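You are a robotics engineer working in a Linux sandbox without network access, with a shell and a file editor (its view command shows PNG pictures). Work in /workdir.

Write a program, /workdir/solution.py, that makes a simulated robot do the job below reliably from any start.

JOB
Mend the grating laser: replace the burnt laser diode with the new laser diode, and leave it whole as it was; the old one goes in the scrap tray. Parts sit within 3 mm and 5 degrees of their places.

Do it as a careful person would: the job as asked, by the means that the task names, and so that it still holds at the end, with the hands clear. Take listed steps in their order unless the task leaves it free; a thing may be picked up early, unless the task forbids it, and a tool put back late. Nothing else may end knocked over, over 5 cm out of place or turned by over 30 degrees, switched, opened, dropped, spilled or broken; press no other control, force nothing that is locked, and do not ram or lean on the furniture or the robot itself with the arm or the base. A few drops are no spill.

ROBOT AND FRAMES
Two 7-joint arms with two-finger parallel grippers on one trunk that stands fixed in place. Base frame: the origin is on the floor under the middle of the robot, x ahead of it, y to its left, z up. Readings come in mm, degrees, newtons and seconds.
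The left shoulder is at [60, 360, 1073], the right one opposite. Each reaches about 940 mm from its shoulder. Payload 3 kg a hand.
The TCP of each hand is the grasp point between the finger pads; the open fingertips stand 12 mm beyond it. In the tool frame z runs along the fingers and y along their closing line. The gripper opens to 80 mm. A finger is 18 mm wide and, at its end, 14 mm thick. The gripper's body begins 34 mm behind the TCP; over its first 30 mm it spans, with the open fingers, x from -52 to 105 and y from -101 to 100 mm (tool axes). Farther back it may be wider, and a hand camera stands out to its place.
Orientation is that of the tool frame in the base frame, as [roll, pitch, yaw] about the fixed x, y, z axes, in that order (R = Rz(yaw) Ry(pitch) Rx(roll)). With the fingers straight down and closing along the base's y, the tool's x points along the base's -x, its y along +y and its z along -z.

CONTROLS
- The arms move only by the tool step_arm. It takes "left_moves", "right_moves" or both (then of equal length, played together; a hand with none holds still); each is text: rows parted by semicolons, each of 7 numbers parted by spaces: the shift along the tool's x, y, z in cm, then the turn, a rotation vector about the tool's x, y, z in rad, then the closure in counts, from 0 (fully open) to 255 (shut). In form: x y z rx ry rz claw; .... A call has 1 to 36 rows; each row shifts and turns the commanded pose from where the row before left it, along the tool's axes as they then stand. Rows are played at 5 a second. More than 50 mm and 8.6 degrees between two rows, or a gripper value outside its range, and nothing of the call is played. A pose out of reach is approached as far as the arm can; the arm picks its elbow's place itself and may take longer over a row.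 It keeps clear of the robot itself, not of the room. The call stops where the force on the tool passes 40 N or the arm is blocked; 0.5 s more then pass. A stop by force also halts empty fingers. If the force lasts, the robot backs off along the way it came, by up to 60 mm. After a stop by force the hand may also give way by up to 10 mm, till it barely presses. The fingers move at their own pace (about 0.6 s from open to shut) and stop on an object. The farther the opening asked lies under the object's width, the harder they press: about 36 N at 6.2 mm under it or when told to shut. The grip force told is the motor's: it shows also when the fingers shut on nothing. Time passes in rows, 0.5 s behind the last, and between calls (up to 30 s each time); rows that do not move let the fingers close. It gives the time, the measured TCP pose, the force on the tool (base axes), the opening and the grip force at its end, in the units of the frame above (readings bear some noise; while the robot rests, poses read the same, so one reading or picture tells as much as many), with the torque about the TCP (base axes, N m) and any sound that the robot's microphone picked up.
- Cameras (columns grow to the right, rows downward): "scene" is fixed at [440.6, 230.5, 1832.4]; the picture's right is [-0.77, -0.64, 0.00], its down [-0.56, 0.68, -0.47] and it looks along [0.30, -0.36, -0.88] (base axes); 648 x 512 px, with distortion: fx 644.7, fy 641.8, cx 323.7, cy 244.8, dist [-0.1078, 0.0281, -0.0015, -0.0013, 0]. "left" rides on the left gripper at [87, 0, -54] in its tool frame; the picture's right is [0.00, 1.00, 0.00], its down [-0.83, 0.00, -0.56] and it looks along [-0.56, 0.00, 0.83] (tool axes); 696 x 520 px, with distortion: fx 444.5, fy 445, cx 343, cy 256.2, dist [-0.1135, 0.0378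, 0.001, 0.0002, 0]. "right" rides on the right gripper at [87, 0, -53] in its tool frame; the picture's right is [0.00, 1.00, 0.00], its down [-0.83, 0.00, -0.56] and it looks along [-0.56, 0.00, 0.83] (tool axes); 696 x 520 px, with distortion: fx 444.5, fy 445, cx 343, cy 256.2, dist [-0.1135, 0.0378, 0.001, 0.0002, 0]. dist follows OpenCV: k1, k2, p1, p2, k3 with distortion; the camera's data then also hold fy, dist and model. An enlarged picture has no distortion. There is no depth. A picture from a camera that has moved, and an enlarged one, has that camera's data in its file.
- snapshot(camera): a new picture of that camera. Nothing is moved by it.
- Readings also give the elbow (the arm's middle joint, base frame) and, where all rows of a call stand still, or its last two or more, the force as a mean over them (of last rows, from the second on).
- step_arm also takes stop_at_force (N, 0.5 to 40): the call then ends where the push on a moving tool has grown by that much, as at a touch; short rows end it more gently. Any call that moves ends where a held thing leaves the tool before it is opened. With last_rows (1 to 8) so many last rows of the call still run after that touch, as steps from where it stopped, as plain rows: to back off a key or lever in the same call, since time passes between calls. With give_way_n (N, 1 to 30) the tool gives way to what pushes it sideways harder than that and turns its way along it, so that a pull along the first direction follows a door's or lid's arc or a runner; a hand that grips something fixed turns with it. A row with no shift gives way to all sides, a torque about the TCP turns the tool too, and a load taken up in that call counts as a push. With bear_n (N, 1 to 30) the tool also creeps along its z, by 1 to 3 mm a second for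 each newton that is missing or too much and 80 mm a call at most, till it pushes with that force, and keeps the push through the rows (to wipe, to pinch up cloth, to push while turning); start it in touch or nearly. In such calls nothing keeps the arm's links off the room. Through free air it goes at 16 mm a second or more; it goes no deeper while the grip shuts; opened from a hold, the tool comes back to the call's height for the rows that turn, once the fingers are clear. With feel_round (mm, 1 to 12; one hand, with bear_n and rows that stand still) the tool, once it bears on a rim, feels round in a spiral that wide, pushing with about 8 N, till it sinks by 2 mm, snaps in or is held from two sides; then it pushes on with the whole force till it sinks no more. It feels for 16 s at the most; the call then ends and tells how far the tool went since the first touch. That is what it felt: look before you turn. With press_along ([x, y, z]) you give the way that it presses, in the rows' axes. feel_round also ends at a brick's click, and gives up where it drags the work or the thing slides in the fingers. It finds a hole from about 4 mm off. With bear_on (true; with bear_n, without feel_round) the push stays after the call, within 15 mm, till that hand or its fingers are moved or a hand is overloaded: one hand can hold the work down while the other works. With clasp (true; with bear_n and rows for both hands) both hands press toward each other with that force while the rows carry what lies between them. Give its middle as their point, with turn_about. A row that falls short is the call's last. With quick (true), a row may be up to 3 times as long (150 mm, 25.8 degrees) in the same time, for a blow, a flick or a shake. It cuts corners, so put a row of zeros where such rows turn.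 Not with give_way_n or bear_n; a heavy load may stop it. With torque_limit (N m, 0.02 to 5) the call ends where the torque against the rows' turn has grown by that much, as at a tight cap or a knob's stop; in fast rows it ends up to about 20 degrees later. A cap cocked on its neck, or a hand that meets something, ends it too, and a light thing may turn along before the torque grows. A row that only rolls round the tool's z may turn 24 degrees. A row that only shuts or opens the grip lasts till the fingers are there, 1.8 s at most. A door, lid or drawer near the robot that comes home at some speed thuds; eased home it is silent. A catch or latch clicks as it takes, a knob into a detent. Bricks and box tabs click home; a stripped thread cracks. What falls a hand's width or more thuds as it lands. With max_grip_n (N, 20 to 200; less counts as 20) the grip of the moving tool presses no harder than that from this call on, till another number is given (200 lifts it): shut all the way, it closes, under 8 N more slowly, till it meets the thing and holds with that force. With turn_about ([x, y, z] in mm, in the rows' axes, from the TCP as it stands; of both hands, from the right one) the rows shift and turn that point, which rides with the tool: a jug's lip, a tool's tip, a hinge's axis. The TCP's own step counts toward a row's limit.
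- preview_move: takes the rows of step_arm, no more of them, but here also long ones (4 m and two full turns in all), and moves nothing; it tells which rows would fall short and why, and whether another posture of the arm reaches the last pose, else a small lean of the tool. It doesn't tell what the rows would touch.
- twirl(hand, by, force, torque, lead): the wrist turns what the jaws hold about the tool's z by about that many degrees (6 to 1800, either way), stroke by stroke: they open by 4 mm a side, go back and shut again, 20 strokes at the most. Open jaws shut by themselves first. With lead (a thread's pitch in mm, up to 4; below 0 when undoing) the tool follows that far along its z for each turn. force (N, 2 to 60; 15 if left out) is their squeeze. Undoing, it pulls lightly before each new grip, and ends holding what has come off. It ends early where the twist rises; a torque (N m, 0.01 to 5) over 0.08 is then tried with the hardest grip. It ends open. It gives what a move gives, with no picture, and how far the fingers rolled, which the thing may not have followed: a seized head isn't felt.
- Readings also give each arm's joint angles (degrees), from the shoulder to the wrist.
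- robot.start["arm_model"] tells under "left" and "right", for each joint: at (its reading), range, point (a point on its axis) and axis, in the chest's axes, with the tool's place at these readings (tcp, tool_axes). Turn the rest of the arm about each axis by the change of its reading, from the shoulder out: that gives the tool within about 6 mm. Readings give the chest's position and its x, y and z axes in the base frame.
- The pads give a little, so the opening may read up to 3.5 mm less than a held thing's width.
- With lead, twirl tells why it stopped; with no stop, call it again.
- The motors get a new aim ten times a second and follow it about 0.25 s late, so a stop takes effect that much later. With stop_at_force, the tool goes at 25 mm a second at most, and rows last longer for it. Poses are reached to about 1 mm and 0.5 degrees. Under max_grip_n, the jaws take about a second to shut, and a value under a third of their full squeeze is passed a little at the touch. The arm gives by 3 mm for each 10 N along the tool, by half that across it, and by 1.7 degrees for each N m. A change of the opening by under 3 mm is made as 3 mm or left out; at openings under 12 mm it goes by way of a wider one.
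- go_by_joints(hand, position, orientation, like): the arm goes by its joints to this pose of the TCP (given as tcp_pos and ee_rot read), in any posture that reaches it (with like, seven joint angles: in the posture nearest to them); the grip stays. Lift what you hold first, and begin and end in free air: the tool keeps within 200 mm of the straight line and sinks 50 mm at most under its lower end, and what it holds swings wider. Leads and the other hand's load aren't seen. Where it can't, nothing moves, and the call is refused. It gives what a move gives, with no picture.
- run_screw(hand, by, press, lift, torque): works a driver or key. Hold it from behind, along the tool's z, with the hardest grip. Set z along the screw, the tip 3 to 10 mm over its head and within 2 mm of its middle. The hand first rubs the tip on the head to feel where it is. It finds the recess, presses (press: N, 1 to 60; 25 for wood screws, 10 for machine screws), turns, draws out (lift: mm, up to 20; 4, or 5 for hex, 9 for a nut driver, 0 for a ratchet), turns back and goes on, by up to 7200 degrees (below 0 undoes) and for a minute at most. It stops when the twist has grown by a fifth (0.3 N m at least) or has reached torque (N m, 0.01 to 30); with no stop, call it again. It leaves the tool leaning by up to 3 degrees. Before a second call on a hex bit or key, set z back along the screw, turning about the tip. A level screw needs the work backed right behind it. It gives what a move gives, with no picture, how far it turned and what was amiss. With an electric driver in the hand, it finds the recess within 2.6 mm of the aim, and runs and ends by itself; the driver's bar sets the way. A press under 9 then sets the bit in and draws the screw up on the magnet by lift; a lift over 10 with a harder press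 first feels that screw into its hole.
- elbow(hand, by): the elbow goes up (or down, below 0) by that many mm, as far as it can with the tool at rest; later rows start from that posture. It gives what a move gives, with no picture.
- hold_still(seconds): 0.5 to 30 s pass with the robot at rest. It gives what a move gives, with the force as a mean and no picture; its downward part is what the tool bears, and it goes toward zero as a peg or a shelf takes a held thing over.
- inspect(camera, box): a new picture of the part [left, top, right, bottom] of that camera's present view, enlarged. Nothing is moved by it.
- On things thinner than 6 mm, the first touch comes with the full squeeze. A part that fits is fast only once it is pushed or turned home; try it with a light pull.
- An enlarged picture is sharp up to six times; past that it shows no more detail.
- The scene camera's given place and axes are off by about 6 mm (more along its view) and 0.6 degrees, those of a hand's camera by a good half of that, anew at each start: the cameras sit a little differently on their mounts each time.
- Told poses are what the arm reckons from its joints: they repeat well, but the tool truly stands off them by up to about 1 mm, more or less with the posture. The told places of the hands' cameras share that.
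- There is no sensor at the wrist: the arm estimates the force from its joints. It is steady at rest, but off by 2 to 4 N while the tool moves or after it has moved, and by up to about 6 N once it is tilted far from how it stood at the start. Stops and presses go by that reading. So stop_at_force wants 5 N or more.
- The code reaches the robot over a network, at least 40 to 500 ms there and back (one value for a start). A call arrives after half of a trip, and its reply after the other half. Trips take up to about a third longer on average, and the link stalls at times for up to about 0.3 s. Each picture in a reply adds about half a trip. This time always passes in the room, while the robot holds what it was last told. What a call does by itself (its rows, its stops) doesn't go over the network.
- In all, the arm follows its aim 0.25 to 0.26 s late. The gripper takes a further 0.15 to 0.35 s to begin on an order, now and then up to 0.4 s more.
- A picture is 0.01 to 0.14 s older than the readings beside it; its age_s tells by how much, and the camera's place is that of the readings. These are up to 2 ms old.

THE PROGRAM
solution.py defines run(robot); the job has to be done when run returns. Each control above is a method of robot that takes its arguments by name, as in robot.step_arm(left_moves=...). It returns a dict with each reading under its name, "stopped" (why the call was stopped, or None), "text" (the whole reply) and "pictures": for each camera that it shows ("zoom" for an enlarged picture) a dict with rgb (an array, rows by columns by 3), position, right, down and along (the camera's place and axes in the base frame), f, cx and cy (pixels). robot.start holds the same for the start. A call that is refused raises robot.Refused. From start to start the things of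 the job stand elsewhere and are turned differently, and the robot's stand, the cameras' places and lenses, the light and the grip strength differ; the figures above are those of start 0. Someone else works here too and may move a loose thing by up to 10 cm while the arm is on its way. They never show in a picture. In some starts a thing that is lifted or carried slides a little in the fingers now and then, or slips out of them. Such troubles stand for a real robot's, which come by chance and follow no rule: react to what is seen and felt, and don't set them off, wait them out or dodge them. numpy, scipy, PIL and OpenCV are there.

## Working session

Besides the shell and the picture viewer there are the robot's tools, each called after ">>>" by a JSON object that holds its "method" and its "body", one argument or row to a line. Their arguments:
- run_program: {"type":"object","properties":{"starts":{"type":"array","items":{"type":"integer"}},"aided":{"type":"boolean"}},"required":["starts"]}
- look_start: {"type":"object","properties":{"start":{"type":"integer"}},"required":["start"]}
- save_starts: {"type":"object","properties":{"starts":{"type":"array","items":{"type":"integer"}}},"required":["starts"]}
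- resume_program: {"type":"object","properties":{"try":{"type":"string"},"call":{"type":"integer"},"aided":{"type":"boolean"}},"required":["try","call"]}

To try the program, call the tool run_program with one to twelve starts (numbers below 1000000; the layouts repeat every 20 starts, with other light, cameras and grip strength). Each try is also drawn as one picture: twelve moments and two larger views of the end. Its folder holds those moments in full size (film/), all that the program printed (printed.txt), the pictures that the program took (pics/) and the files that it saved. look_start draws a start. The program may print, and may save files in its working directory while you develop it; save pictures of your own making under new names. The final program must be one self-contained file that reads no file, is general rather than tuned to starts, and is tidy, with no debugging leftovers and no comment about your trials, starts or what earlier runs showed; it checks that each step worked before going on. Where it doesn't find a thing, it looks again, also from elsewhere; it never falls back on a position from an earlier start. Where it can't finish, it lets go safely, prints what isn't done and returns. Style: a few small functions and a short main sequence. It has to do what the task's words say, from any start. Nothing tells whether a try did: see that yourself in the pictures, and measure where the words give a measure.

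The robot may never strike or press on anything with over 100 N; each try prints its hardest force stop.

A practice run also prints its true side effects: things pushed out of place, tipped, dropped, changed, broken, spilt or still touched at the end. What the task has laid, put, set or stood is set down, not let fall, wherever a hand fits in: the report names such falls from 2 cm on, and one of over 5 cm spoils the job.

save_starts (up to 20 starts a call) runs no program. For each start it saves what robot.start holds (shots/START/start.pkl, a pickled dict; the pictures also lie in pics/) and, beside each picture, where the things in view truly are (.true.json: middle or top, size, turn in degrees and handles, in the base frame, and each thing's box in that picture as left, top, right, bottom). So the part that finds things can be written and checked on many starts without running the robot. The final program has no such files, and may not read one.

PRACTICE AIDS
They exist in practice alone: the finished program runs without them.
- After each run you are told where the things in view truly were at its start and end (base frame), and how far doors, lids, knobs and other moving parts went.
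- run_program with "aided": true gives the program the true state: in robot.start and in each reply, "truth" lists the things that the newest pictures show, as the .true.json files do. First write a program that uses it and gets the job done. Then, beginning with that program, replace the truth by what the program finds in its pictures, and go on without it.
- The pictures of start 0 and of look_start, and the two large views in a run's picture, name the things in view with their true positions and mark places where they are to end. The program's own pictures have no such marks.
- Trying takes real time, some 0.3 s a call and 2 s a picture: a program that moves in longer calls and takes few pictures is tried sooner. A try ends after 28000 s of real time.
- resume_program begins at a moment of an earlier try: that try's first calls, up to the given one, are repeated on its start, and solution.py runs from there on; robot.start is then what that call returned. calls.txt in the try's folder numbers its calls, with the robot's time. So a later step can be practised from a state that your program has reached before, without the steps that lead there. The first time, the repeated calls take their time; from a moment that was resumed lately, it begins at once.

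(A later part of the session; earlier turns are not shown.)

```bash
cd /workdir; cat src/e_*.py; cat dev/debug.py dev/drop.py; cat dev/log.sh dev/brief.sh
```

```text
# ---------------------------------------------------------------- grips and places

def grip_on(rest, tips, opening, cost):
    """The grip (pose, opening, cost) that a hand gets on a thing at `rest` with its fingertips at `tips`."""
    return inv(on_tips(np.array(tips, float), opening)) @ rest, opening, cost


def secure(grip):
    """Whether enough of a diode's body lies well inside the pads."""
    x, _, z = apply(grip[0], grid([0], [0], range(-12, 13))).T
    return np.sum((np.abs(x) < 6.5) & (z < 8.6)) > 4


# The hood is taken by the sides of its handle or, failing that, by the ends.
HOOD_GRIPS = [grip_on(np.eye(4), (0, 0, 60, yaw, lean, 0), 32, abs(lean) / 20)
              for yaw, lean in product((0, 180), (-50, -40, -30, -15, 0, 10, 20))]
HOOD_GRIPS += [grip_on(np.eye(4), (0, 0, 60, yaw, lean, 0), 66, 6 + abs(lean) / 20)
               for yaw, lean in product((90, 270), (-55, -45, -30, -15, 0, 15, 30, 45))]
# Slanted grips serve both a lying and an upright diode; flat ones take a lying diode by its sides or its ends.
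SLANTED_GRIPS = [grip_on(LYING, (5, 0, .5, 0, -lean, 0), 25, abs(lean - 46) / 4) for lean in (40, 46, 52)]
FLAT_GRIPS = [grip_on(LYING, (x, y, .5, yaw, lean, tilt), 25, (abs(x) + abs(tilt)) / 3 + abs(y) + abs(lean) / 20)
              for x, (y, tilt), yaw, lean in product((0, -7, 7, -12, 12), ((0, 0), (-2.5, 0), (2.5, 0), (0, -8), (0, 8)),
                                                     (0, 180), (-45, -30, -15, 0, 15, 26))]
FLAT_GRIPS += [grip_on(LYING, (-5, y, z, yaw, lean, 0), 44, 2 + abs(y) / 3 + z / 2 + abs(lean) / 20)
               for y, z, yaw, lean in product((0, -5, 5), (.5, 3), (90, 270), (-45, -35, -27, -20, -12, 0, 15, 26))]
FLAT_GRIPS = list(filter(secure, FLAT_GRIPS))
HOLD_SPOTS = [(-57, 0), (-54, -25), (-6, -31), (8, -23), (4, 26)]  # on the plate, in the laser's frame


def hood_spots(bench):
    x, y = bench.laser.pose[:2, 3]
    spots = bench.bare_spots(x + np.arange(-45, 16, 15), y + np.outer((-1, 1), (210, 230, 250)).ravel(), (55, 75), 6)
    return [(T @ pose(yaw=heading(bench.hood.pose) + yaw), cost + abs(yaw) / 20) for T, cost in spots for yaw in (0, -25, 25)]


def diode_spots(bench):
    """Bare places beside the tray."""
    x, y = bench.tray.pose[:2, 3]
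    spots = bench.bare_spots(x + np.arange(-45, 16, 20), y + np.arange(-240, 241, 30), (35, 35), 10)
    return [place for T, cost in spots for place in all_round(T @ LYING, cost)]


def regrip_spots(bench):
    """Those of the bare places from which the new diode can be taken in a slanted grip."""
    grip, opening, _ = SLANTED_GRIPS[1]
    around = [(arm, bench.obstacles(arm, bench.new)) for arm in bench.arms]
    rated = [(T, max(bench.best(arm, [(T, cost)], grip, opening, points)[0] for arm, points in around))
             for T, cost in diode_spots(bench)]
    return [(T, max(0, 8 - ease)) for T, ease in rated if ease > 2]


def tray_spots(bench):
    return [place for x, (pitch, z) in product((0, -12, 12), ((90, 8), (65, 14)))
            for place in all_round(bench.tray.pose @ pose((x, 0, TRAY_FLOOR + z), 0, pitch), (90 - pitch) / 6)]


def socket_spots(bench):
    return all_round(bench.laser.pose @ SOCKET)


def hold_spots(bench, arm):
    """Poses in which this hand's shut fingertips can press on the laser's plate."""
    points, places = bench.scenery(), []
    for (x, y), yaw, lean, tilt in product(HOLD_SPOTS, range(0, 360, 10), (-55, -40, 30, 43), (0, -14, 14)):
        T = bench.laser.pose @ on_tips(np.array([x, y, PLATE, yaw, lean, tilt], float), 0)
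        towards = (bench.burnt.pose - T)[:2, 3]
        ease = bench.best(arm, [(T, 0)], np.eye(4), 0, points)[0]
        if ease > 3:
            cost = (abs(y) + max(x, 0) + 3 * abs(tilt)) / 12 + 8 - ease / 2 - 4 * T[:2, 2] @ towards / norm(towards)
            places.append((T, cost))
    return sorted(places, key=lambda place: place[1])


def best_hold(bench, puller, station, places):
    """The (ease, station) at which the other hand keeps clear of one that pulls from this station."""
    swept = np.vstack([hand_points(tool(raised(station, z)), 22) for z in (-12, 0, 15, 30)])
    opposite = [(T, cost) for T, cost in places if T[:2, 2] @ tool(station)[:2, 2] < -.15]
    return bench.best(bench.other(puller), opposite, np.eye(4), 0, swept)[:2]


# ---------------------------------------------------------------- handling

def approach(bench, thing, *wishes):
    """Bring a hand over the thing as last seen from close by; None where no grip suits."""
    arm = None
    for _ in range(5):
        way = bench.plan(thing, *wishes)
        if not way or (way[0] is arm and arm.over(way[3])):
            return way
        arm, _, _, station = way
        bench.make_way(arm)
        bench.travel(arm, raised(station, 60), 80)
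        if not bench.look_round(arm, thing):
            break
    bench.tried.append((arm, station))
    raise Trouble(f'the {thing.name} is not where it was seen')


def take(bench, thing, grips, goals, least=-9, aid=None):
    """Close a hand on the thing in a grip that suits one of the goals; give the arm, or None."""
    way = approach(bench, thing, grips, goals, least, aid)
    if not way:
        return None
    arm, grip, opening, station = way
    arm.set_opening(opening)
    arm.move(raised(station, 45), raised(station, 24))
    short = arm.touch(station)
    if short < 3.5:
        arm.set_opening(0)
    note('take', thing.name, f'short {short:.1f} width {arm.width}') #D
    if short >= 3.5 or not 10 < arm.width < opening - 4:
        bench.tried.append((arm, station))
        arm.release()
        raise Trouble(f'the fingers missed the {thing.name}')
    thing.fallen = False
    arm.load, arm.grip = thing, pose((station - arm.station)[:3] @ arm.T[:3, :3] * (1, 0, 1)) @ grip
    return arm


def carry(bench, arm, goals, above):
    """Bring the load over the easiest goal, see how it sits in the hand, and give that goal."""
    for _ in range(3):
        grip = arm.grip
        ease, station, goal = bench.best(arm, goals, grip, arm.width + 9, bench.obstacles(arm), arm.load)
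        note('carry', arm.load.name, f'{ease:.1f}', station) #D
        if goal is None:
            raise Trouble(f'there is no room to put the {arm.load.name}')
        bench.travel(arm, raised(station, above))
        arm.measure_grip()
        if near(grip, arm.grip, 8, 6):
            return goal
    raise Trouble(f'the {arm.load.name} keeps sliding in the fingers')


def carry_to(bench, arm, target, goals_of, above):
    """Carry the load over a goal on the target, and give that goal as seen from there."""
    for _ in range(3):
        before, goal = target.pose, carry(bench, arm, goals_of(bench), above)
        if not bench.look(arm, target):
            break
        if near(before, target.pose, 10, 10):
            return target.pose @ inv(before) @ goal
    raise Trouble(f'the {target.name} is not where it was')


def lay(arm, goal):
    """Set the load down on the goal beneath it and let go."""
    station = arm.station_of(goal @ inv(arm.grip))
    arm.move(raised(station, 22))
    short = arm.touch(raised(station, -10), 6) - 10
    note('lay', arm.load.name, f'short {short:.1f}') #D
    if abs(short) > 7:
        raise Trouble(f'the {arm.load.name} finds no footing there')
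    arm.release()


def pull_out(bench, arm):
    """Draw the diode out of its socket while the other hand holds the laser down."""
    helper, station = bench.other(arm), arm.station
    ease, hold = best_hold(bench, arm, station, hold_spots(bench, helper))
    if hold is None:
        raise Trouble('there is no room to hold the laser down')
    above = raised(hold, 12)
    behind = above - np.append(50 * tool(hold)[:3, 2], [0, 0, 0])
    bench.travel(helper, behind, 0)
    try:
        bumped = helper.follow([above], 4, stop_at_force=9)['stopped']
        short = 99 if bumped else helper.touch(raised(hold, -10)) - 10
        note('hold', helper.side, f'{ease:.1f}', hold, f'short {short:.1f}') #D
        if not -5 < short < 6:
            bench.tried.append((arm, station))
            raise Trouble('the fingertips missed the laser')
        helper.press(26, bear_on=True)
        try:
            arm.lift(30, 2.5)
            if arm.force > 13:
                arm.follow([station], 2.5)
                raise Trouble('the burnt diode sits fast')
        finally:
            helper.press(2)
    finally:
        helper.move(*([] if helper.station[2] > above[2] else [above]), behind, step=8)
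        bench.make_way(arm)


def sink(arm, seat, above, rim):
    """Lower the load into its seat, feeling for it where it stops higher than `rim`; give the seat's station."""
    station = arm.station_of(seat @ inv(arm.grip))
    arm.move(raised(station, above))
    short = arm.touch(raised(station, -6), 6) - 6
    note('sink', arm.load.name, f'short {short:.1f}', arm.station - station) #D
    if rim < short < 13:
        arm.press(10, feel_round=4)
        note('felt', arm.station - station) #D
    return station


def push_home(arm, station):
    """Stand the diode upright over its socket and push, rocking it until it snaps in or withstands a light pull."""
    arm.snapped = False
    for rock in (0, -1.5, 1.5):
        if not arm.snapped and arm.station[2] - station[2] < 8.5:
            arm.move(np.array([*(station[:2] + rock * tool(station)[:2, 2]), arm.station[2], *station[3:]]))
            arm.press(27)
            note('pushed', arm.snapped, arm.station - station) #D
    if not (arm.snapped or arm.follow([raised(arm.station, 12)], 2, stop_at_force=8)['stopped']):
        raise Trouble('the new diode does not go in')


def regroup(bench):
    """Set down whatever is held, unless it sits fast, and go back to the lookouts."""
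    for arm in bench.arms:
        if arm.load and not arm.follow([raised(arm.station, 20)], 2, stop_at_force=7)['stopped']:
            try:
                bench.make_way(arm)
                lay(arm, carry(bench, arm, hood_spots(bench) if arm.load is bench.hood else diode_spots(bench), 30))
            except Trouble:
                if arm.load:
                    arm.touch(raised(arm.station, bench.height - arm.station[2]), 6)
        if arm.load:
            arm.release()
    bench.park()


# ---------------------------------------------------------------- the job

def survey(bench):
    """finding the laser and the scrap tray"""
    for arm in bench.arms:
        bench.park(arm)
        if not arm.calibrate():
            bench.make_way(arm)
            bench.travel(arm, bench.post(arm, 'overhead'), 80)
            arm.calibrate()
    bench.search(bench.hood)
    bench.laser.pose = level(bench.hood.pose) @ inv(COVER)
    bench.centre = bench.laser.pose[:3, 3] - (50, 0, 0)
    cells = bench.centre + grid(range(-300, 300, 6), range(-500, 500, 6), [12])
    for arm in bench.arms:
        bench.park(arm)
        pic = arm.picture()
        smooth = cv2.GaussianBlur(pic.tone, (0, 0), 1.5)
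        bench.views.append((pic, norm(cv2.morphologyEx(smooth, cv2.MORPH_GRADIENT, np.ones((3, 3))), axis=2)))
        bench.clutter = np.vstack([bench.clutter, cells[pic.at(pic.mask('blue'), cells) > 0] + (0, 0, 12)])
        for thing in (bench.tray, bench.holder, bench.new):
            if thing.pose is None:
                bench.look(arm, thing, pic)
    if bench.tray.pose is None:
        bench.search(bench.tray)


def watch_laser(bench):
    """The laser's pose, always seen in the same way so that the errors of two looks cancel."""
    bench.laser.pose[2, 3] = bench.height
    bench.watcher = bench.search(bench.laser, [bench.watcher, bench.other(bench.watcher)])
    return bench.laser.pose


def open_laser(bench):
    """taking the hood off"""
    hood, laser = bench.hood, bench.laser
    if bench.seat is not None:
        bench.search(hood)
    if near(hood.pose, laser.pose, 150):
        arm = take(bench, hood, HOOD_GRIPS, hood_spots(bench))
        if not arm:
            raise Trouble('the hood is out of reach')
        arm.measure_grip()
        if bench.seat is None:
            bench.seat = level(arm.T @ arm.grip)
            laser.pose = bench.seat @ inv(COVER)
        arm.lift(12, 3)
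        arm.lift(48)
        lay(arm, carry(bench, arm, hood_spots(bench), 30))
    seat = inv(watch_laser(bench)) @ bench.seat
    cover = turned(COVER, 180 * (seat[0, 0] < 0))
    bench.seat = seat if near(seat, cover, 10, 4) else cover
    bench.burnt.pose = laser.pose @ SOCKET
    note('seat', show(seat)) #D


def in_tray(bench, diode):
    return (np.abs(apply(inv(bench.tray.pose), diode.pose[:3, 3])) < (42, 32, 24)).all()


def in_socket(bench, diode, within=13):
    if diode.pose is not None: note('in socket', diode.name, apply(inv(bench.laser.pose @ SOCKET), diode.pose[:3, 3])) #D
    return diode.pose is not None and upright(diode.pose) and near(diode.pose, bench.laser.pose @ SOCKET, within)


def find_with_laser(bench, diode):
    """Look for the laser and for a diode, which goes along with it while in the socket."""
    riding = in_socket(bench, diode)
    arm = bench.search(bench.laser)
    if riding:
        diode.pose = bench.laser.pose @ SOCKET
    bench.search(diode, [arm, bench.other(arm)])


def take_burnt_diode(bench):
    if not in_socket(bench, bench.burnt):
        return take(bench, bench.burnt, SLANTED_GRIPS + FLAT_GRIPS, tray_spots(bench))
    places = {arm: hold_spots(bench, bench.other(arm)) for arm in bench.arms}
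    arm = take(bench, bench.burnt, SLANTED_GRIPS, tray_spots(bench), -9,
               lambda arm, station: best_hold(bench, arm, station, places[arm])[0])
    if arm:
        pull_out(bench, arm)
    return arm


def scrap_burnt_diode(bench):
    """putting the burnt diode in the scrap tray"""
    diode, tray = bench.burnt, bench.tray
    bench.search(tray)
    find_with_laser(bench, diode)
    if in_tray(bench, diode):
        return
    arm = take_burnt_diode(bench)
    if not arm:
        raise Trouble('the burnt diode is out of reach')
    lay(arm, carry_to(bench, arm, tray, tray_spots, 40))
    if not (bench.look(arm, tray) and bench.look(arm, diode) and in_tray(bench, diode)):
        raise Trouble('the burnt diode is not seen in the tray')


def take_new_diode(bench):
    """Take the new diode in a slanted grip, laying it on a better place first where need be."""
    arm = take(bench, bench.new, SLANTED_GRIPS, socket_spots(bench), 4)
    if arm:
        return arm
    bench.peer(bench.new)
    spots = regrip_spots(bench)
    arm = take(bench, bench.new, FLAT_GRIPS, spots)
    if arm:
        arm.lift(20)
        lay(arm, carry(bench, arm, spots, 30))
        return take(bench, bench.new, SLANTED_GRIPS, socket_spots(bench))


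def fit_new_diode(bench):
    """fitting the new diode"""
    diode, laser = bench.new, bench.laser
    find_with_laser(bench, diode)
    arm = take_new_diode(bench)
    if not arm:
        raise Trouble('the new diode is out of reach')
    if in_socket(bench, diode):
        push_home(arm, arm.station)
    else:
        arm.lift(20)
        push_home(arm, sink(arm, carry_to(bench, arm, laser, socket_spots, 45), 16, 7.5))
    arm.release()
    if not (bench.look_round(arm, diode) and in_socket(bench, diode, 3.5)):
        raise Trouble('the new diode is not home')


def close_laser(bench):
    """putting the hood back"""
    hood, laser = bench.hood, bench.laser
    bench.search(hood)
    seat = (laser.pose if near(hood.pose, laser.pose, 70) else watch_laser(bench)) @ bench.seat
    arm = take(bench, hood, HOOD_GRIPS, [(seat, 0)])
    if not arm:
        raise Trouble('the hood is out of reach')
    arm.lift(20)
    station = sink(arm, carry(bench, arm, [(seat, 0)], 62), 58, 2)
    if abs(arm.station[2] - station[2]) > 2.5:
        raise Trouble('the hood does not go down')
    arm.release()
    seen = bench.look(arm, hood)
    note('closed', show(inv(seat) @ hood.pose)) #D
    if not (seen and near(hood.pose, seat, 8, 4) and hood.pose[2, 3] - seat[2, 3] < 2.5):
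        hood.fallen = True
        raise Trouble('the hood sits askew')


def persist(robot, bench, step):
    """Do a step, beginning it anew from a fresh look after each mishap."""
    for attempt in range(6):
        try:
            if attempt:
                regroup(bench)
            note('STEP', step.__name__, attempt) #D
            step(bench)
            return True
        except (Trouble, robot.Refused) as trouble:
            note('TROUBLE', trouble) #D
            print(f'{step.__name__}: {trouble}'[:150])
    return False


def run(robot):
    bench = Bench(robot)
    steps = [survey, open_laser, scrap_burnt_diode, fit_new_diode, close_laser]
    while steps and persist(robot, bench, steps[0]):
        steps.pop(0)
    persist(robot, bench, regroup)
    print('Not done: ' + ', '.join(step.__doc__ for step in steps) if steps else 'The laser is mended.')


# ================= dev only
import pickle, traceback, time
np.set_printoptions(precision=1, suppress=True, linewidth=220)
_LOG, _TRUTH, _SHOTS, _N = [], {}, [], [0]
_out = open('debug.txt', 'w')
_NAMES = {'hood': 'laser hood', 'laser': 'grating laser', 'scrap tray': 'scrap tray', 'diode holder': 'diode holder', 'new diode': 'new laser diode', 'burnt diode': 'burnt laser diode'}
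def show(T):
    return f'{T[:3, 3]} yaw {np.degrees(np.arctan2(-T[0, 1], T[1, 1])):.1f} z {np.round(T[:3, 2], 3).tolist()}'
def note(*a, shot=None):
    extra = ''
    if shot:
        pic, thing, T = shot
        t = _TRUTH.get(_NAMES[thing.name])
        if t and T is not None:
            mid = {'hood': [0, 0, 38.5], 'laser': [0, 0, 25], 'scrap tray': [0, 0, 11], 'diode holder': [0, 0, 9]}.get(thing.name, [0, 0, -5])
            extra = f'  ERR {apply(T, mid) - t["centre"]} tyaw {t["yaw"]} tilt {t["tilt"]}'
        im = np.clip(pic.rgb[:, :, ::-1] * 1.2, 0, 255).astype(np.uint8).copy()
        if T is not None:
            for c, own, n in outline(pic, thing.model, T):
                for q in pic.project(apply(T, own)): cv2.circle(im, tuple(np.round(q).astype(int)), 1, (0, 255, 0), -1)
        name = f'shot{len(_SHOTS):03d}'
        cv2.putText(im, ' '.join(map(str, a))[:44], (5, 510), 0, .8, (255, 255, 0), 2)
        cv2.imwrite(name + '.jpg', im); extra += ' ' + name
        _SHOTS.append(dict(call=_N[0], data=pic.data, white=pic.white, offset=pic.offset, name=thing.name, T=T, truth=t, note=str(a)))
    print(f'[{_N[0]}]', *a, extra, file=_out, flush=True)
_init = Picture.__init__
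def _keep(self, data, white=None, offset=(0, 0, 0)):
    _init(self, data, white, offset); self.data, self.offset = data, offset
Picture.__init__ = _keep
class _Spy:
    def __init__(s, robot): s.robot, s.start, s.Refused = robot, robot.start, robot.Refused
    def __getattr__(s, name):
        def call(**k):
            r = getattr(s.robot, name)(**k); _N[0] += 1
            for x in r.get('truth') or []: _TRUTH[x['name']] = x
            if name == 'step_arm':
                h = 'left' if 'left_moves' in k else 'right'
                more = [x for x in r['text'].split('\n') if x.startswith('heard')]
                print(f'    <{_N[0]}> {h[0]} t {r["t"]} n {k[h + "_moves"].count(";") + 1}', np.array(r[h + '_tcp_pos']), np.array(r[h + '_ee_rot']), 'F', np.array(r[h + '_force']), 'w', r[h + '_grip_width'], 'J', np.round(r[h + '_joint angles']).astype(int),
                      {a: b for a, b in k.items() if 'moves' not in a and a != 'press_along'} or '', r['stopped'] or '', *more, file=_out, flush=True)
            if name == 'preview_move' and 'every row is in reach' not in r['text']: note('PREVIEW', r['text'][:400])
            return r
        return call
_run = run
def run(robot):
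    try: _run(_Spy(robot))
    except Exception as e:
        print(traceback.format_exc(), file=_out, flush=True); print('CRASH', repr(e)[:200])
    finally: pickle.dump(_SHOTS, open('shots.pkl', 'wb'))

# ---- practice of the recovery: let things go over the laser
_carry = carry
_left = {'hood': 3, 'burnt diode': 2, 'new diode': 2}
_rng = []
def carry(bench, arm, goals, above):
    thing = arm.load
    if not _rng: _rng.append(np.random.default_rng(int(abs(bench.laser.pose[0, 3] * 1000))))
    rng = _rng[0]
    if _left[thing.name] and (thing is not bench.new or upright(goals[0][0])):
        _left[thing.name] -= 1
        if thing is bench.hood:
            d = rng.uniform(10, 125); u = (goals[0][0] - bench.laser.pose)[:2, 3]
            goals = [(pose([*(u * d / norm(u)), 0]) @ bench.laser.pose @ COVER, 0)]; up = 56
        else:
            d = rng.uniform(5, 55); u = (bench.tray.pose - bench.laser.pose @ SOCKET)[:2, 3] + rng.uniform(-60, 60, 2)
            goals = all_round(pose([*(u * d / norm(u)), 0]) @ bench.laser.pose @ SOCKET); up = 30
        ease, station, goal = bench.best(arm, goals, arm.grip, arm.width + 9, bench.obstacles(arm, bench.laser, bench.burnt), arm.load)
        if goal is not None:
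            bench.travel(arm, raised(station, up))
            note('DROP', thing.name, round(d))
            arm.set_opening(arm.width + 8); arm.play([[0] * 6] * 2); arm.load.fallen = True
            raise Trouble(f'the {arm.unload().name} left the fingers')
    return _carry(bench, arm, goals, above)
_regroup = regroup
def regroup(bench):
    """regroup"""
    _regroup(bench)
    for thing in bench.things:
        if thing.fallen:
            for a in bench.arms: a.robot.snapshot(camera=a.side)
            t = _TRUTH.get(_NAMES[thing.name])
            if t: note('TRUE', thing.name, apply(inv(bench.laser.pose), t['centre']), t['yaw'], t['tilt'])
#!/bin/bash
# usage: log.sh run_start [from-regex] [a]  (a = also moves)
f=runs/$1/debug.txt
if [ "$3" = a ]; then sed -n "/${2:-STEP}/,\$p" $f; else sed -n "/${2:-STEP}/,\$p" $f | grep -E '^\[|heard|stopped|Trouble|Error' | grep -vE 'as much as was asked.*[^p]$'; fi | sed -E "s/stopped in row ([0-9]+) \((left|right) hand\): the force on the tool changed.*was asked;.{0,200}(heard.*)?$/TOUCH\1 \3/; s/\{'stop_at_force': ([0-9]+)\}/sf\1/; s/ z \[(-?0\.0), (-?0\.0), 1\.0\]//; s/ tyaw/ ty/; s/ tilt 0//; s/shot0?/s/; s/  +/ /g; s/\[ /[/g" | cut -c1-${W:-170}
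#!/bin/bash
W=${W:-150} dev/log.sh $1 "${2:-STEP open}" | grep -E "DROP|TRUE|take |TROUBLE|heard|sink|pushed|closed|felt|lay |${3:-XXXX}" | uniq -f1 | sed -E 's/ <([0-9]+)> .*heard/<\1> heard/'
```

```bash
cd /workdir; ls runs | tail -20; W=260 dev/log.sh 022_start22 "STEP fit" a | grep -n -B6 -A6 "force on the tool\|stopped in" | tail -80
```

```text
018_start18
019_start13
019_start18
019_start3
019_start7
020_start11
020_start16
020_start18
020_start19
020_start8
020_start9
021_start11
021_start16
021_start22
021_start34
022_start11
022_start20
022_start22
022_start23
022_start34
134-[344] felt [-4.4 -0.7 0.8 1. 1.2 -0.3] 
135- <345> r t 560.7 n 3 [770.5 -89. 934.2] [-179.9 37.4 -158.6] F [-3.1 -5.2 7.4] w 15.0 J [37 37 -15 101 39 7 -30] heard: snap
136- <346> r t 562.0 n 3 [772.3 -88.6 933.8] [179.9 37.9 -158.9] F [-5.2 -4. 8.3] w 15.0 J [37 38 -14 100 40 6 -31] 
137- <347> r t 564.3 n 8 [772.6 -88.3 932.6] [179.8 39.1 -159.1] F [-9.9 -6.2 26. ] w 15.0 J [35 38 -12 100 40 4 -32] {'bear_n': 27} 
138-[347] pushed True [-1.3 0.4 -0.9 -0.2 1.1 0.2] 
139- <348> r t 566.4 n 1 [772.6 -88.4 932.6] [179.8 39.1 -159.1] F [1.5 0.6 -1. ] w 24.1 J [35 38 -12 101 40 4 -32] 
140: <349> r t 567.4 n 7 [772.8 -88.4 931.2] [179.8 38.7 -159.1] F [0.5 1. -0.9] w 24.1 J [35 38 -12 100 40 5 -32] stopped in row 2 (right hand): the force on the tool passed its limit at 40 N (the readings are from after the stop); the commanded pose is now the m
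141:[349] TROUBLE the right hand did not get through: stopped in row 2 (right hand): the force on the tool passed its limit at 40 N (the readings are from after the stop); the commanded pose is now the measured one 
142- <350> r t 568.7 n 3 [772.8 -88.4 931.2] [179.8 38.7 -159.1] F [1.6 1.1 -1.7] w 24.1 J [35 38 -12 100 40 5 -32] 
143- <351> r t 574.6 n 23 [503.3 -343.6 1201.6] [-180. 8.2 -138.1] F [0.1 -0.1 -0.5] w 79.9 J [32 -28 -26 127 -8 72 -32] 
144-[353] TRUE hood [161.7 173.7 35.5] -150.0 146 
145-[353] STEP fit_new_diode 3 
146-[353] in socket new diode [0.2 -1.2 -0.8] 
147-[355] look right laser 0.90 0.83 [766.9 -109.9 869.5] yaw -121.9 ERR [3.9 1.1 -0.5] ty -122.0 s87
--
166-[371] pushed False [0.2 -0.3 -0.5 0.3 0.6 -0.3] 
167- <372> r t 600.8 n 3 [775.5 -91.2 932.6] [-180. 43.5 -124.2] F [-3.5 -1.1 27.8] w 15.0 J [29 38 -12 94 74 31 -94] 
168- <373> r t 603.1 n 8 [775.5 -91.2 932.6] [-180. 43.5 -124.2] F [-3. -1. 28.1] w 15.0 J [29 38 -12 93 74 31 -94] {'bear_n': 27} 
169-[373] pushed False [0.3 -0.3 -0.6 0. -0.3 0.2] 
170- <374> r t 604.1 n 7 [775.5 -91.1 932.7] [-179.9 43.2 -124.1] F [1.6 0.6 2.3] w 15.0 J [29 38 -12 94 73 31 -94] sf8 TOUCH1 
171- <375> r t 605.7 n 1 [775.5 -91.1 932.6] [-180. 43.2 -124.1] F [1.9 0.4 -1.3] w 24.8 J [29 38 -12 94 73 31 -94] 
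172: <376> r t 606.7 n 7 [775.2 -90.9 931.1] [-180. 43. -124.1] F [2.6 0. -1.3] w 24.8 J [29 38 -12 94 73 31 -94] stopped in row 2 (right hand): the force on the tool passed its limit at 40 N (the readings are from after the stop); the commanded pose is now the me
173:[376] TROUBLE the right hand did not get through: stopped in row 2 (right hand): the force on the tool passed its limit at 40 N (the readings are from after the stop); the commanded pose is now the measured one 
174- <377> r t 608.0 n 3 [775.2 -91. 931.3] [-180. 43. -124.1] F [2.6 0. -1.4] w 24.8 J [29 38 -12 94 73 31 -94] 
175- <378> r t 614.5 n 23 [503.6 -343.6 1201.1] [-179.9 7.8 -138. ] F [1.6 -0.3 -0.5] w 79.9 J [29 -28 -24 126 -7 73 -33] 
176-[380] TRUE hood [162.3 173.4 36. ] -150.0 146 
177-[380] STEP fit_new_diode 4 
178-[380] in socket new diode [-0.7 0.2 -0.3] 
179-[382] look right laser 0.92 0.83 [767.7 -109.6 869.3] yaw -121.9 ERR [4.7 1.4 -0.7] ty -122.0 s92
```

```bash
cd /workdir; W=200 dev/log.sh 022_start23 "STEP fit" | tail -70
```

```text
[367] look right new diode 0.35 0.51 [687.4 13.2 879.3] yaw -91.9 z [-0.033, -0.999, 0.003] ERR [2.5 3.2 1.3] ty 178.0 tilt 90 s137
[367] look right new diode NOT SEEN 0.5599999999999999 s138
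[368] look right new diode 0.35 0.51 [685.9 11.5 881.4] yaw -92.4 z [-0.042, -0.999, 0.012] ERR [1.1 1.5 3.3] ty 178.0 tilt 90 s139
[369] look right new diode 0.35 0.37 [762.1 50.6 910.3] yaw -87.5 z [0.045, -0.987, 0.154] ERR [76.8 40.5 31.5] ty 178.0 tilt 90 s140
[370] look right new diode 0.33 0.51 [688.6 14.6 877.4] yaw -91.3 z [-0.022, -1.0, -0.01] ERR [3.7 4.6 -0.6] ty 178.0 tilt 90 s141
[370] look right new diode NOT SEEN 0.61 s142
[372] look left new diode 0.38 0.47 [748.3 66.9 919.9] yaw 114.3 z [-0.393, 0.889, 0.235] ERR [65.3 47.5 40.7] ty 178.0 tilt 90 s143
[373] look left new diode 0.35 0.36 [752.5 58.6 917. ] yaw -71.0 z [0.323, -0.94, -0.11] ERR [65.9 48.3 39.5] ty 178.0 tilt 90 s144
[374] look left new diode 0.33 0.50 [682.5 16.4 880.9] yaw -90.7 z [-0.012, -0.999, -0.031] ERR [-2.4 6.4 3.1] ty 178.0 tilt 90 s145
[374] look left new diode NOT SEEN 0.5599999999999999 s146
[375] look left new diode 0.40 0.39 [799.5 26. 879.1] yaw 122.5 z [-0.488, 0.779, 0.394] ERR [117. 7.1 -0.9] ty 178.0 tilt 90 s147
[376] look left new diode 0.38 0.36 [770.9 47.7 910.8] yaw 111.2 z [-0.352, 0.921, 0.166] ERR [87.7 28.1 31.9] ty 178.0 tilt 90 s148
[377] look left new diode 0.35 0.43 [775.7 51.2 909.4] yaw -32.8 z [0.799, -0.509, -0.319] ERR [86.7 38.7 33. ] ty 178.0 tilt 90 s149
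[377] look left new diode NOT SEEN 0.61 s150
[381] look right new diode 0.62 0.53 [686.3 10.3 879.5] yaw -91.7 z [-0.03, -1.0, -0.003] ERR [1.4 0.3 1.6] ty 178.0 tilt 90 s151
[382] look right new diode 0.50 0.53 [686.1 10.1 879.9] yaw -91.7 z [-0.03, -1.0, -0.002] ERR [1.2 0.1 1.9] ty 178.0 tilt 90 s152
[383] look right new diode 0.50 0.47 [685.4 9.7 881.3] yaw -85.5 z [0.095, -0.957, -0.275] ERR [-0.1 -0.6 4.7] ty 178.0 tilt 90 s153
[383] look right new diode NOT SEEN 0.5599999999999999 s154
[384] look right new diode 0.64 0.53 [686.5 10.3 879. ] yaw -91.4 z [-0.024, -1.0, -0.015] ERR [1.6 0.3 1.1] ty 178.0 tilt 90 s155
[385] look right new diode 0.53 0.53 [686.5 10.3 879. ] yaw -91.3 z [-0.022, -1.0, -0.017] ERR [1.6 0.2 1.1] ty 178.0 tilt 90 s156
[386] look right new diode 0.48 0.23 [670.6 16. 880.4] yaw 165.4 z [-0.965, 0.25, -0.079] ERR [-9.5 -0.2 2.8] ty 178.0 tilt 90 s157
[386] look right new diode NOT SEEN 0.61 s158
[392] look left new diode 0.58 0.56 [682.9 11.3 878.9] yaw -92.2 z [-0.038, -0.999, 0.013] ERR [-1.9 1.3 0.9] ty 178.0 tilt 90 s159
[393] look left new diode 0.53 0.55 [680.6 12.8 884.1] yaw -106.2 z [-0.232, -0.867, 0.441] ERR [-3.2 2.2 3.8] ty 178.0 tilt 90 s160
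[394] look left new diode 0.52 0.38 [667.1 23.8 914.8] yaw -76.8 z [0.17, -0.87, -0.463] ERR [-18.7 13.2 39.1] ty 178.0 tilt 90 s161
[394] look left new diode NOT SEEN 0.5599999999999999 s162
[395] look left new diode 0.60 0.56 [683. 11.3 878.8] yaw -91.6 z [-0.028, -1.0, -0.009] ERR [-1.9 1.3 0.8] ty 178.0 tilt 90 s163
[396] look left new diode 0.47 0.32 [787.8 46.7 884. ] yaw 111.0 z [-0.354, 0.925, 0.139] ERR [104.6 27. 5.3] ty 178.0 tilt 90 s164
[397] look left new diode 0.44 0.57 [682.9 11.4 879.2] yaw -91.4 z [-0.024, -1.0, -0.017] ERR [-2. 1.4 1.3] ty 178.0 tilt 90 s165
[397] look left new diode NOT SEEN 0.61 s166
[397] TROUBLE the new diode is nowhere to be seen 
[400] TRUE new diode [-9.3 -96.1 7.3] 178.0 90 
[400] STEP fit_new_diode 5 
[400] in socket new diode [23.2 -99.5 -48.3] 
[403] look right laser 0.94 0.84 [780. 27.9 871.2] yaw -76.7 ERR [3. 4.9 1.2] ty -77.0 s167
[405] look right new diode 0.35 0.51 [685.1 11.1 882.1] yaw -92.5 z [-0.043, -0.999, 0.014] ERR [0.3 1.1 4. ] ty 178.0 tilt 90 s168
[406] look right new diode 0.35 0.49 [679.4 4.8 890.5] yaw -94.2 z [-0.076, -0.995, 0.069] ERR [-5.2 -5.2 12.2] ty 178.0 tilt 90 s169
[407] look right new diode 0.33 0.45 [679.3 4.3 890.7] yaw -98.3 z [-0.141, -0.976, 0.165] ERR [-5. -5.8 11.9] ty 178.0 tilt 90 s170
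[407] look right new diode NOT SEEN 0.5599999999999999 s171
[408] look right new diode 0.38 0.51 [687.2 13.3 879.1] yaw -91.6 z [-0.027, -1.0, -0.003] ERR [2.3 3.3 1.2] ty 178.0 tilt 90 s172
[409] look right new diode 0.35 0.39 [790.4 77.8 879.8] yaw -91.8 z [-0.03, -0.979, 0.201] ERR [105.6 67.7 0.8] ty 178.0 tilt 90 s173
[410] look right new diode 0.33 0.51 [685.7 11.7 881.4] yaw -92.4 z [-0.042, -0.999, 0.011] ERR [0.9 1.7 3.3] ty 178.0 tilt 90 s174
[410] look right new diode NOT SEEN 0.61 s175
[412] look left new diode 0.30 0.49 [681.4 17.5 882.6] yaw -90.3 z [-0.006, -0.999, -0.039] ERR [-3.5 7.5 4.8] ty 178.0 tilt 90 s176
[413] look left new diode 0.30 0.41 [676.5 20.6 889.8] yaw 112.3 z [-0.316, 0.821, 0.476] ERR [-6.9 1.5 9.5] ty 178.0 tilt 90 s177
[414] look left new diode 0.30 0.44 [757.2 53. 914.8] yaw 139.0 z [-0.677, 0.608, 0.414] ERR [75.6 34.9 34.8] ty 178.0 tilt 90 s178
[414] look left new diode NOT SEEN 0.5599999999999999 s179
[415] look left new diode 0.40 0.40 [793.6 22.8 875.5] yaw -53.2 z [0.598, -0.8, -0.05] ERR [105.6 11.8 -2.3] ty 178.0 tilt 90 s180
[416] look left new diode 0.38 0.46 [755.5 60.7 911.9] yaw 113.4 z [-0.382, 0.903, 0.197] ERR [72.4 41.2 32.9] ty 178.0 tilt 90 s181
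[417] look left new diode 0.38 0.28 [769.6 50.4 912.4] yaw 26.2 z [0.884, 0.432, 0.177] ERR [80.2 33.2 33.5] ty 178.0 tilt 90 s182
[417] look left new diode NOT SEEN 0.61 s183
[421] look right new diode 0.64 0.53 [686.5 10. 879.4] yaw -91.7 z [-0.03, -1.0, -0.002] ERR [1.7 -0. 1.4] ty 178.0 tilt 90 s184
[422] look right new diode 0.49 0.54 [686.5 10. 879.4] yaw -91.8 z [-0.031, -1.0, -0.002] ERR [1.7 -0. 1.4] ty 178.0 tilt 90 s185
[423] look right new diode 0.48 0.37 [669.3 3.2 915.5] yaw -104.6 z [-0.231, -0.882, 0.411] ERR [-14.5 -7.4 35.4] ty 178.0 tilt 90 s186
[423] look right new diode NOT SEEN 0.5599999999999999 s187
[424] look right new diode 0.48 0.37 [685.6 9.9 881.5] yaw 90.2 z [-0.002, 0.998, 0.067] ERR [0.6 -10.1 3.1] ty 178.0 tilt 90 s188
[425] look right new diode 0.43 0.53 [686.5 9.9 879.4] yaw -91.7 z [-0.029, -1.0, -0.006] ERR [1.7 -0.1 1.4] ty 178.0 tilt 90 s189
[426] look right new diode 0.42 0.54 [686.6 10. 879.1] yaw -91.7 z [-0.03, -1.0, -0.003] ERR [1.8 0. 1.1] ty 178.0 tilt 90 s190
[426] look right new diode NOT SEEN 0.61 s191
[432] look left new diode 0.61 0.56 [683.2 11.1 879.2] yaw -92.2 z [-0.039, -0.999, 0.015] ERR [-1.6 1.1 1.1] ty 178.0 tilt 90 s192
[433] look left new diode 0.54 0.46 [679. 14.9 888.9] yaw -84.5 z [0.085, -0.961, -0.263] ERR [-6.4 4.7 12.2] ty 178.0 tilt 90 s193
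[434] look left new diode 0.51 0.55 [680.9 12.7 884.3] yaw -106.4 z [-0.234, -0.864, 0.446] ERR [-2.9 2. 4.1] ty 178.0 tilt 90 s194
[434] look left new diode NOT SEEN 0.5599999999999999 s195
[435] look left new diode 0.56 0.56 [683.3 11.1 879. ] yaw -92.1 z [-0.036, -0.999, 0.009] ERR [-1.5 1.1 1. ] ty 178.0 tilt 90 s196
[436] look left new diode 0.47 0.56 [683.3 11.2 879.3] yaw -91.4 z [-0.025, -1.0, -0.014] ERR [-1.6 1.2 1.3] ty 178.0 tilt 90 s197
[437] look left new diode 0.46 0.24 [751.5 50.5 907.6] yaw -83.9 z [0.111, -0.982, 0.152] ERR [65.9 40.4 28.9] ty 178.0 tilt 90 s198
[437] look left new diode NOT SEEN 0.61 s199
[437] TROUBLE the new diode is nowhere to be seen 
[437] STEP regroup 0 
[440] TRUE new diode [-9.4 -95.4 6.8] 178.0 90 
```

```bash
cd /workdir; cat dev/mont.py; python3 dev/mont.py /tmp/m.png 3 520 runs/022_start23/shot{137,151,159,163,145,158}.jpg; sed -n '/<345>/,/<351>/p' runs/022_start22/debug.txt | cut -c1-900; ls runs/022_start22; ls runs/022_start22/film
```

```text
import sys, cv2, numpy as np, glob, os
def mont(files, out, cols=3, w=640, h=480):
    ims=[]
    for f in files:
        im=cv2.imread(f) if isinstance(f,str) else f
        s=min(w/im.shape[1],h/im.shape[0]); im=cv2.resize(im,None,fx=s,fy=s,interpolation=cv2.INTER_AREA if s<1 else cv2.INTER_CUBIC)
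        c=np.zeros((h,w,3),np.uint8); c[:im.shape[0],:im.shape[1]]=im
        if isinstance(f,str):
            p=f.split('/'); cv2.putText(c,(p[-3][:16]+' ' if len(p)>2 else '')+p[-1][:-4],(5,16),0,.5,(0,255,0),1)
        ims.append(c)
    while len(ims)%cols: ims.append(np.zeros((h,w,3),np.uint8))
    cv2.imwrite(out,np.vstack([np.hstack(ims[i:i+cols]) for i in range(0,len(ims),cols)]))
if __name__=='__main__':
    out,cols,w=sys.argv[1],int(sys.argv[2]),int(sys.argv[3])
    mont(sys.argv[4:],out,cols,w,w*3//4)
    <345> r t 560.7 n 3 [770.5 -89.  934.2] [-179.9   37.4 -158.6] F [-3.1 -5.2  7.4] w 15.0 J [ 37  37 -15 101  39   7 -30]   heard: snap
    <346> r t 562.0 n 3 [772.3 -88.6 933.8] [ 179.9   37.9 -158.9] F [-5.2 -4.   8.3] w 15.0 J [ 37  38 -14 100  40   6 -31]  
    <347> r t 564.3 n 8 [772.6 -88.3 932.6] [ 179.8   39.1 -159.1] F [-9.9 -6.2 26. ] w 15.0 J [ 35  38 -12 100  40   4 -32] {'bear_n': 27} 
[347] pushed True [-1.3  0.4 -0.9 -0.2  1.1  0.2] 
    <348> r t 566.4 n 1 [772.6 -88.4 932.6] [ 179.8   39.1 -159.1] F [ 1.5  0.6 -1. ] w 24.1 J [ 35  38 -12 101  40   4 -32]  
    <349> r t 567.4 n 7 [772.8 -88.4 931.2] [ 179.8   38.7 -159.1] F [ 0.5  1.  -0.9] w 24.1 J [ 35  38 -12 100  40   5 -32]  stopped in row 2 (right hand): the force on the tool passed its limit at 40 N (the readings are from after the stop); the commanded pose is now the measured one
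[349] TROUBLE the right hand did not get through: stopped in row 2 (right hand): the force on the tool passed its limit at 40 N (the readings are from after the stop); the commanded pose is now the measured one 
    <350> r t 568.7 n 3 [772.8 -88.4 931.2] [ 179.8   38.7 -159.1] F [ 1.6  1.1 -1.7] w 24.1 J [ 35  38 -12 100  40   5 -32]  
    <351> r t 574.6 n 23 [ 503.3 -343.6 1201.6] [-180.     8.2 -138.1] F [ 0.1 -0.1 -0.5] w 79.9 J [ 32 -28 -26 127  -8  72 -32]  
calls.txt
debug.txt
film
film.png
pics
printed.txt
shot000.jpg
shot001.jpg
shot002.jpg
shot003.jpg
shot004.jpg
shot005.jpg
shot006.jpg
shot007.jpg
shot008.jpg
shot009.jpg
shot010.jpg
shot011.jpg
shot012.jpg
shot013.jpg
shot014.jpg
shot015.jpg
shot016.jpg
shot017.jpg
shot018.jpg
shot019.jpg
shot020.jpg
shot021.jpg
shot022.jpg
shot023.jpg
shot024.jpg
shot025.jpg
shot026.jpg
shot027.jpg
shot028.jpg
shot029.jpg
shot030.jpg
shot031.jpg
shot032.jpg
shot033.jpg
shot034.jpg
shot035.jpg
shot036.jpg
shot037.jpg
shot038.jpg
shot039.jpg
shot040.jpg
shot041.jpg
shot042.jpg
shot043.jpg
shot044.jpg
shot045.jpg
shot046.jpg
shot047.jpg
shot048.jpg
shot049.jpg
shot050.jpg
shot051.jpg
shot052.jpg
shot053.jpg
shot054.jpg
shot055.jpg
shot056.jpg
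shot057.jpg
shot058.jpg
shot059.jpg
shot060.jpg
shot061.jpg
shot062.jpg
shot063.jpg
shot064.jpg
shot065.jpg
shot066.jpg
shot067.jpg
shot068.jpg
shot069.jpg
shot070.jpg
shot071.jpg
shot072.jpg
shot073.jpg
shot074.jpg
shot075.jpg
shot076.jpg
shot077.jpg
shot078.jpg
shot079.jpg
shot080.jpg
shot081.jpg
shot082.jpg
shot083.jpg
shot084.jpg
shot085.jpg
shot086.jpg
shot087.jpg
shot088.jpg
shot089.jpg
shot090.jpg
shot091.jpg
shot092.jpg
shot093.jpg
shot094.jpg
shot095.jpg
shot096.jpg
shot097.jpg
shot098.jpg
shot099.jpg
shot100.jpg
shot101.jpg
shot102.jpg
shot103.jpg
shot104.jpg
shot105.jpg
shot106.jpg
shot107.jpg
shot108.jpg
shot109.jpg
shot110.jpg
shot111.jpg
shot112.jpg
shot113.jpg
shot114.jpg
shot115.jpg
shot116.jpg
shot117.jpg
shot118.jpg
shot119.jpg
shot120.jpg
shot121.jpg
shot122.jpg
shot123.jpg
shot124.jpg
shot125.jpg
shot126.jpg
shot127.jpg
shot128.jpg
shot129.jpg
shot130.jpg
shot131.jpg
shot132.jpg
shot133.jpg
shot134.jpg
shot135.jpg
shot136.jpg
shot137.jpg
shot138.jpg
shot139.jpg
shot140.jpg
shot141.jpg
shot142.jpg
shot143.jpg
shot144.jpg
shot145.jpg
shot146.jpg
shot147.jpg
shot148.jpg
shots.pkl
solution.py
00_0s.png
01_36s.png
02_60s.png
03_99s.png
04_149s.png
05_187s.png
06_269s.png
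07_341s.png
08_469s.png
09_656s.png
10_732s.png
11_854s.png
```

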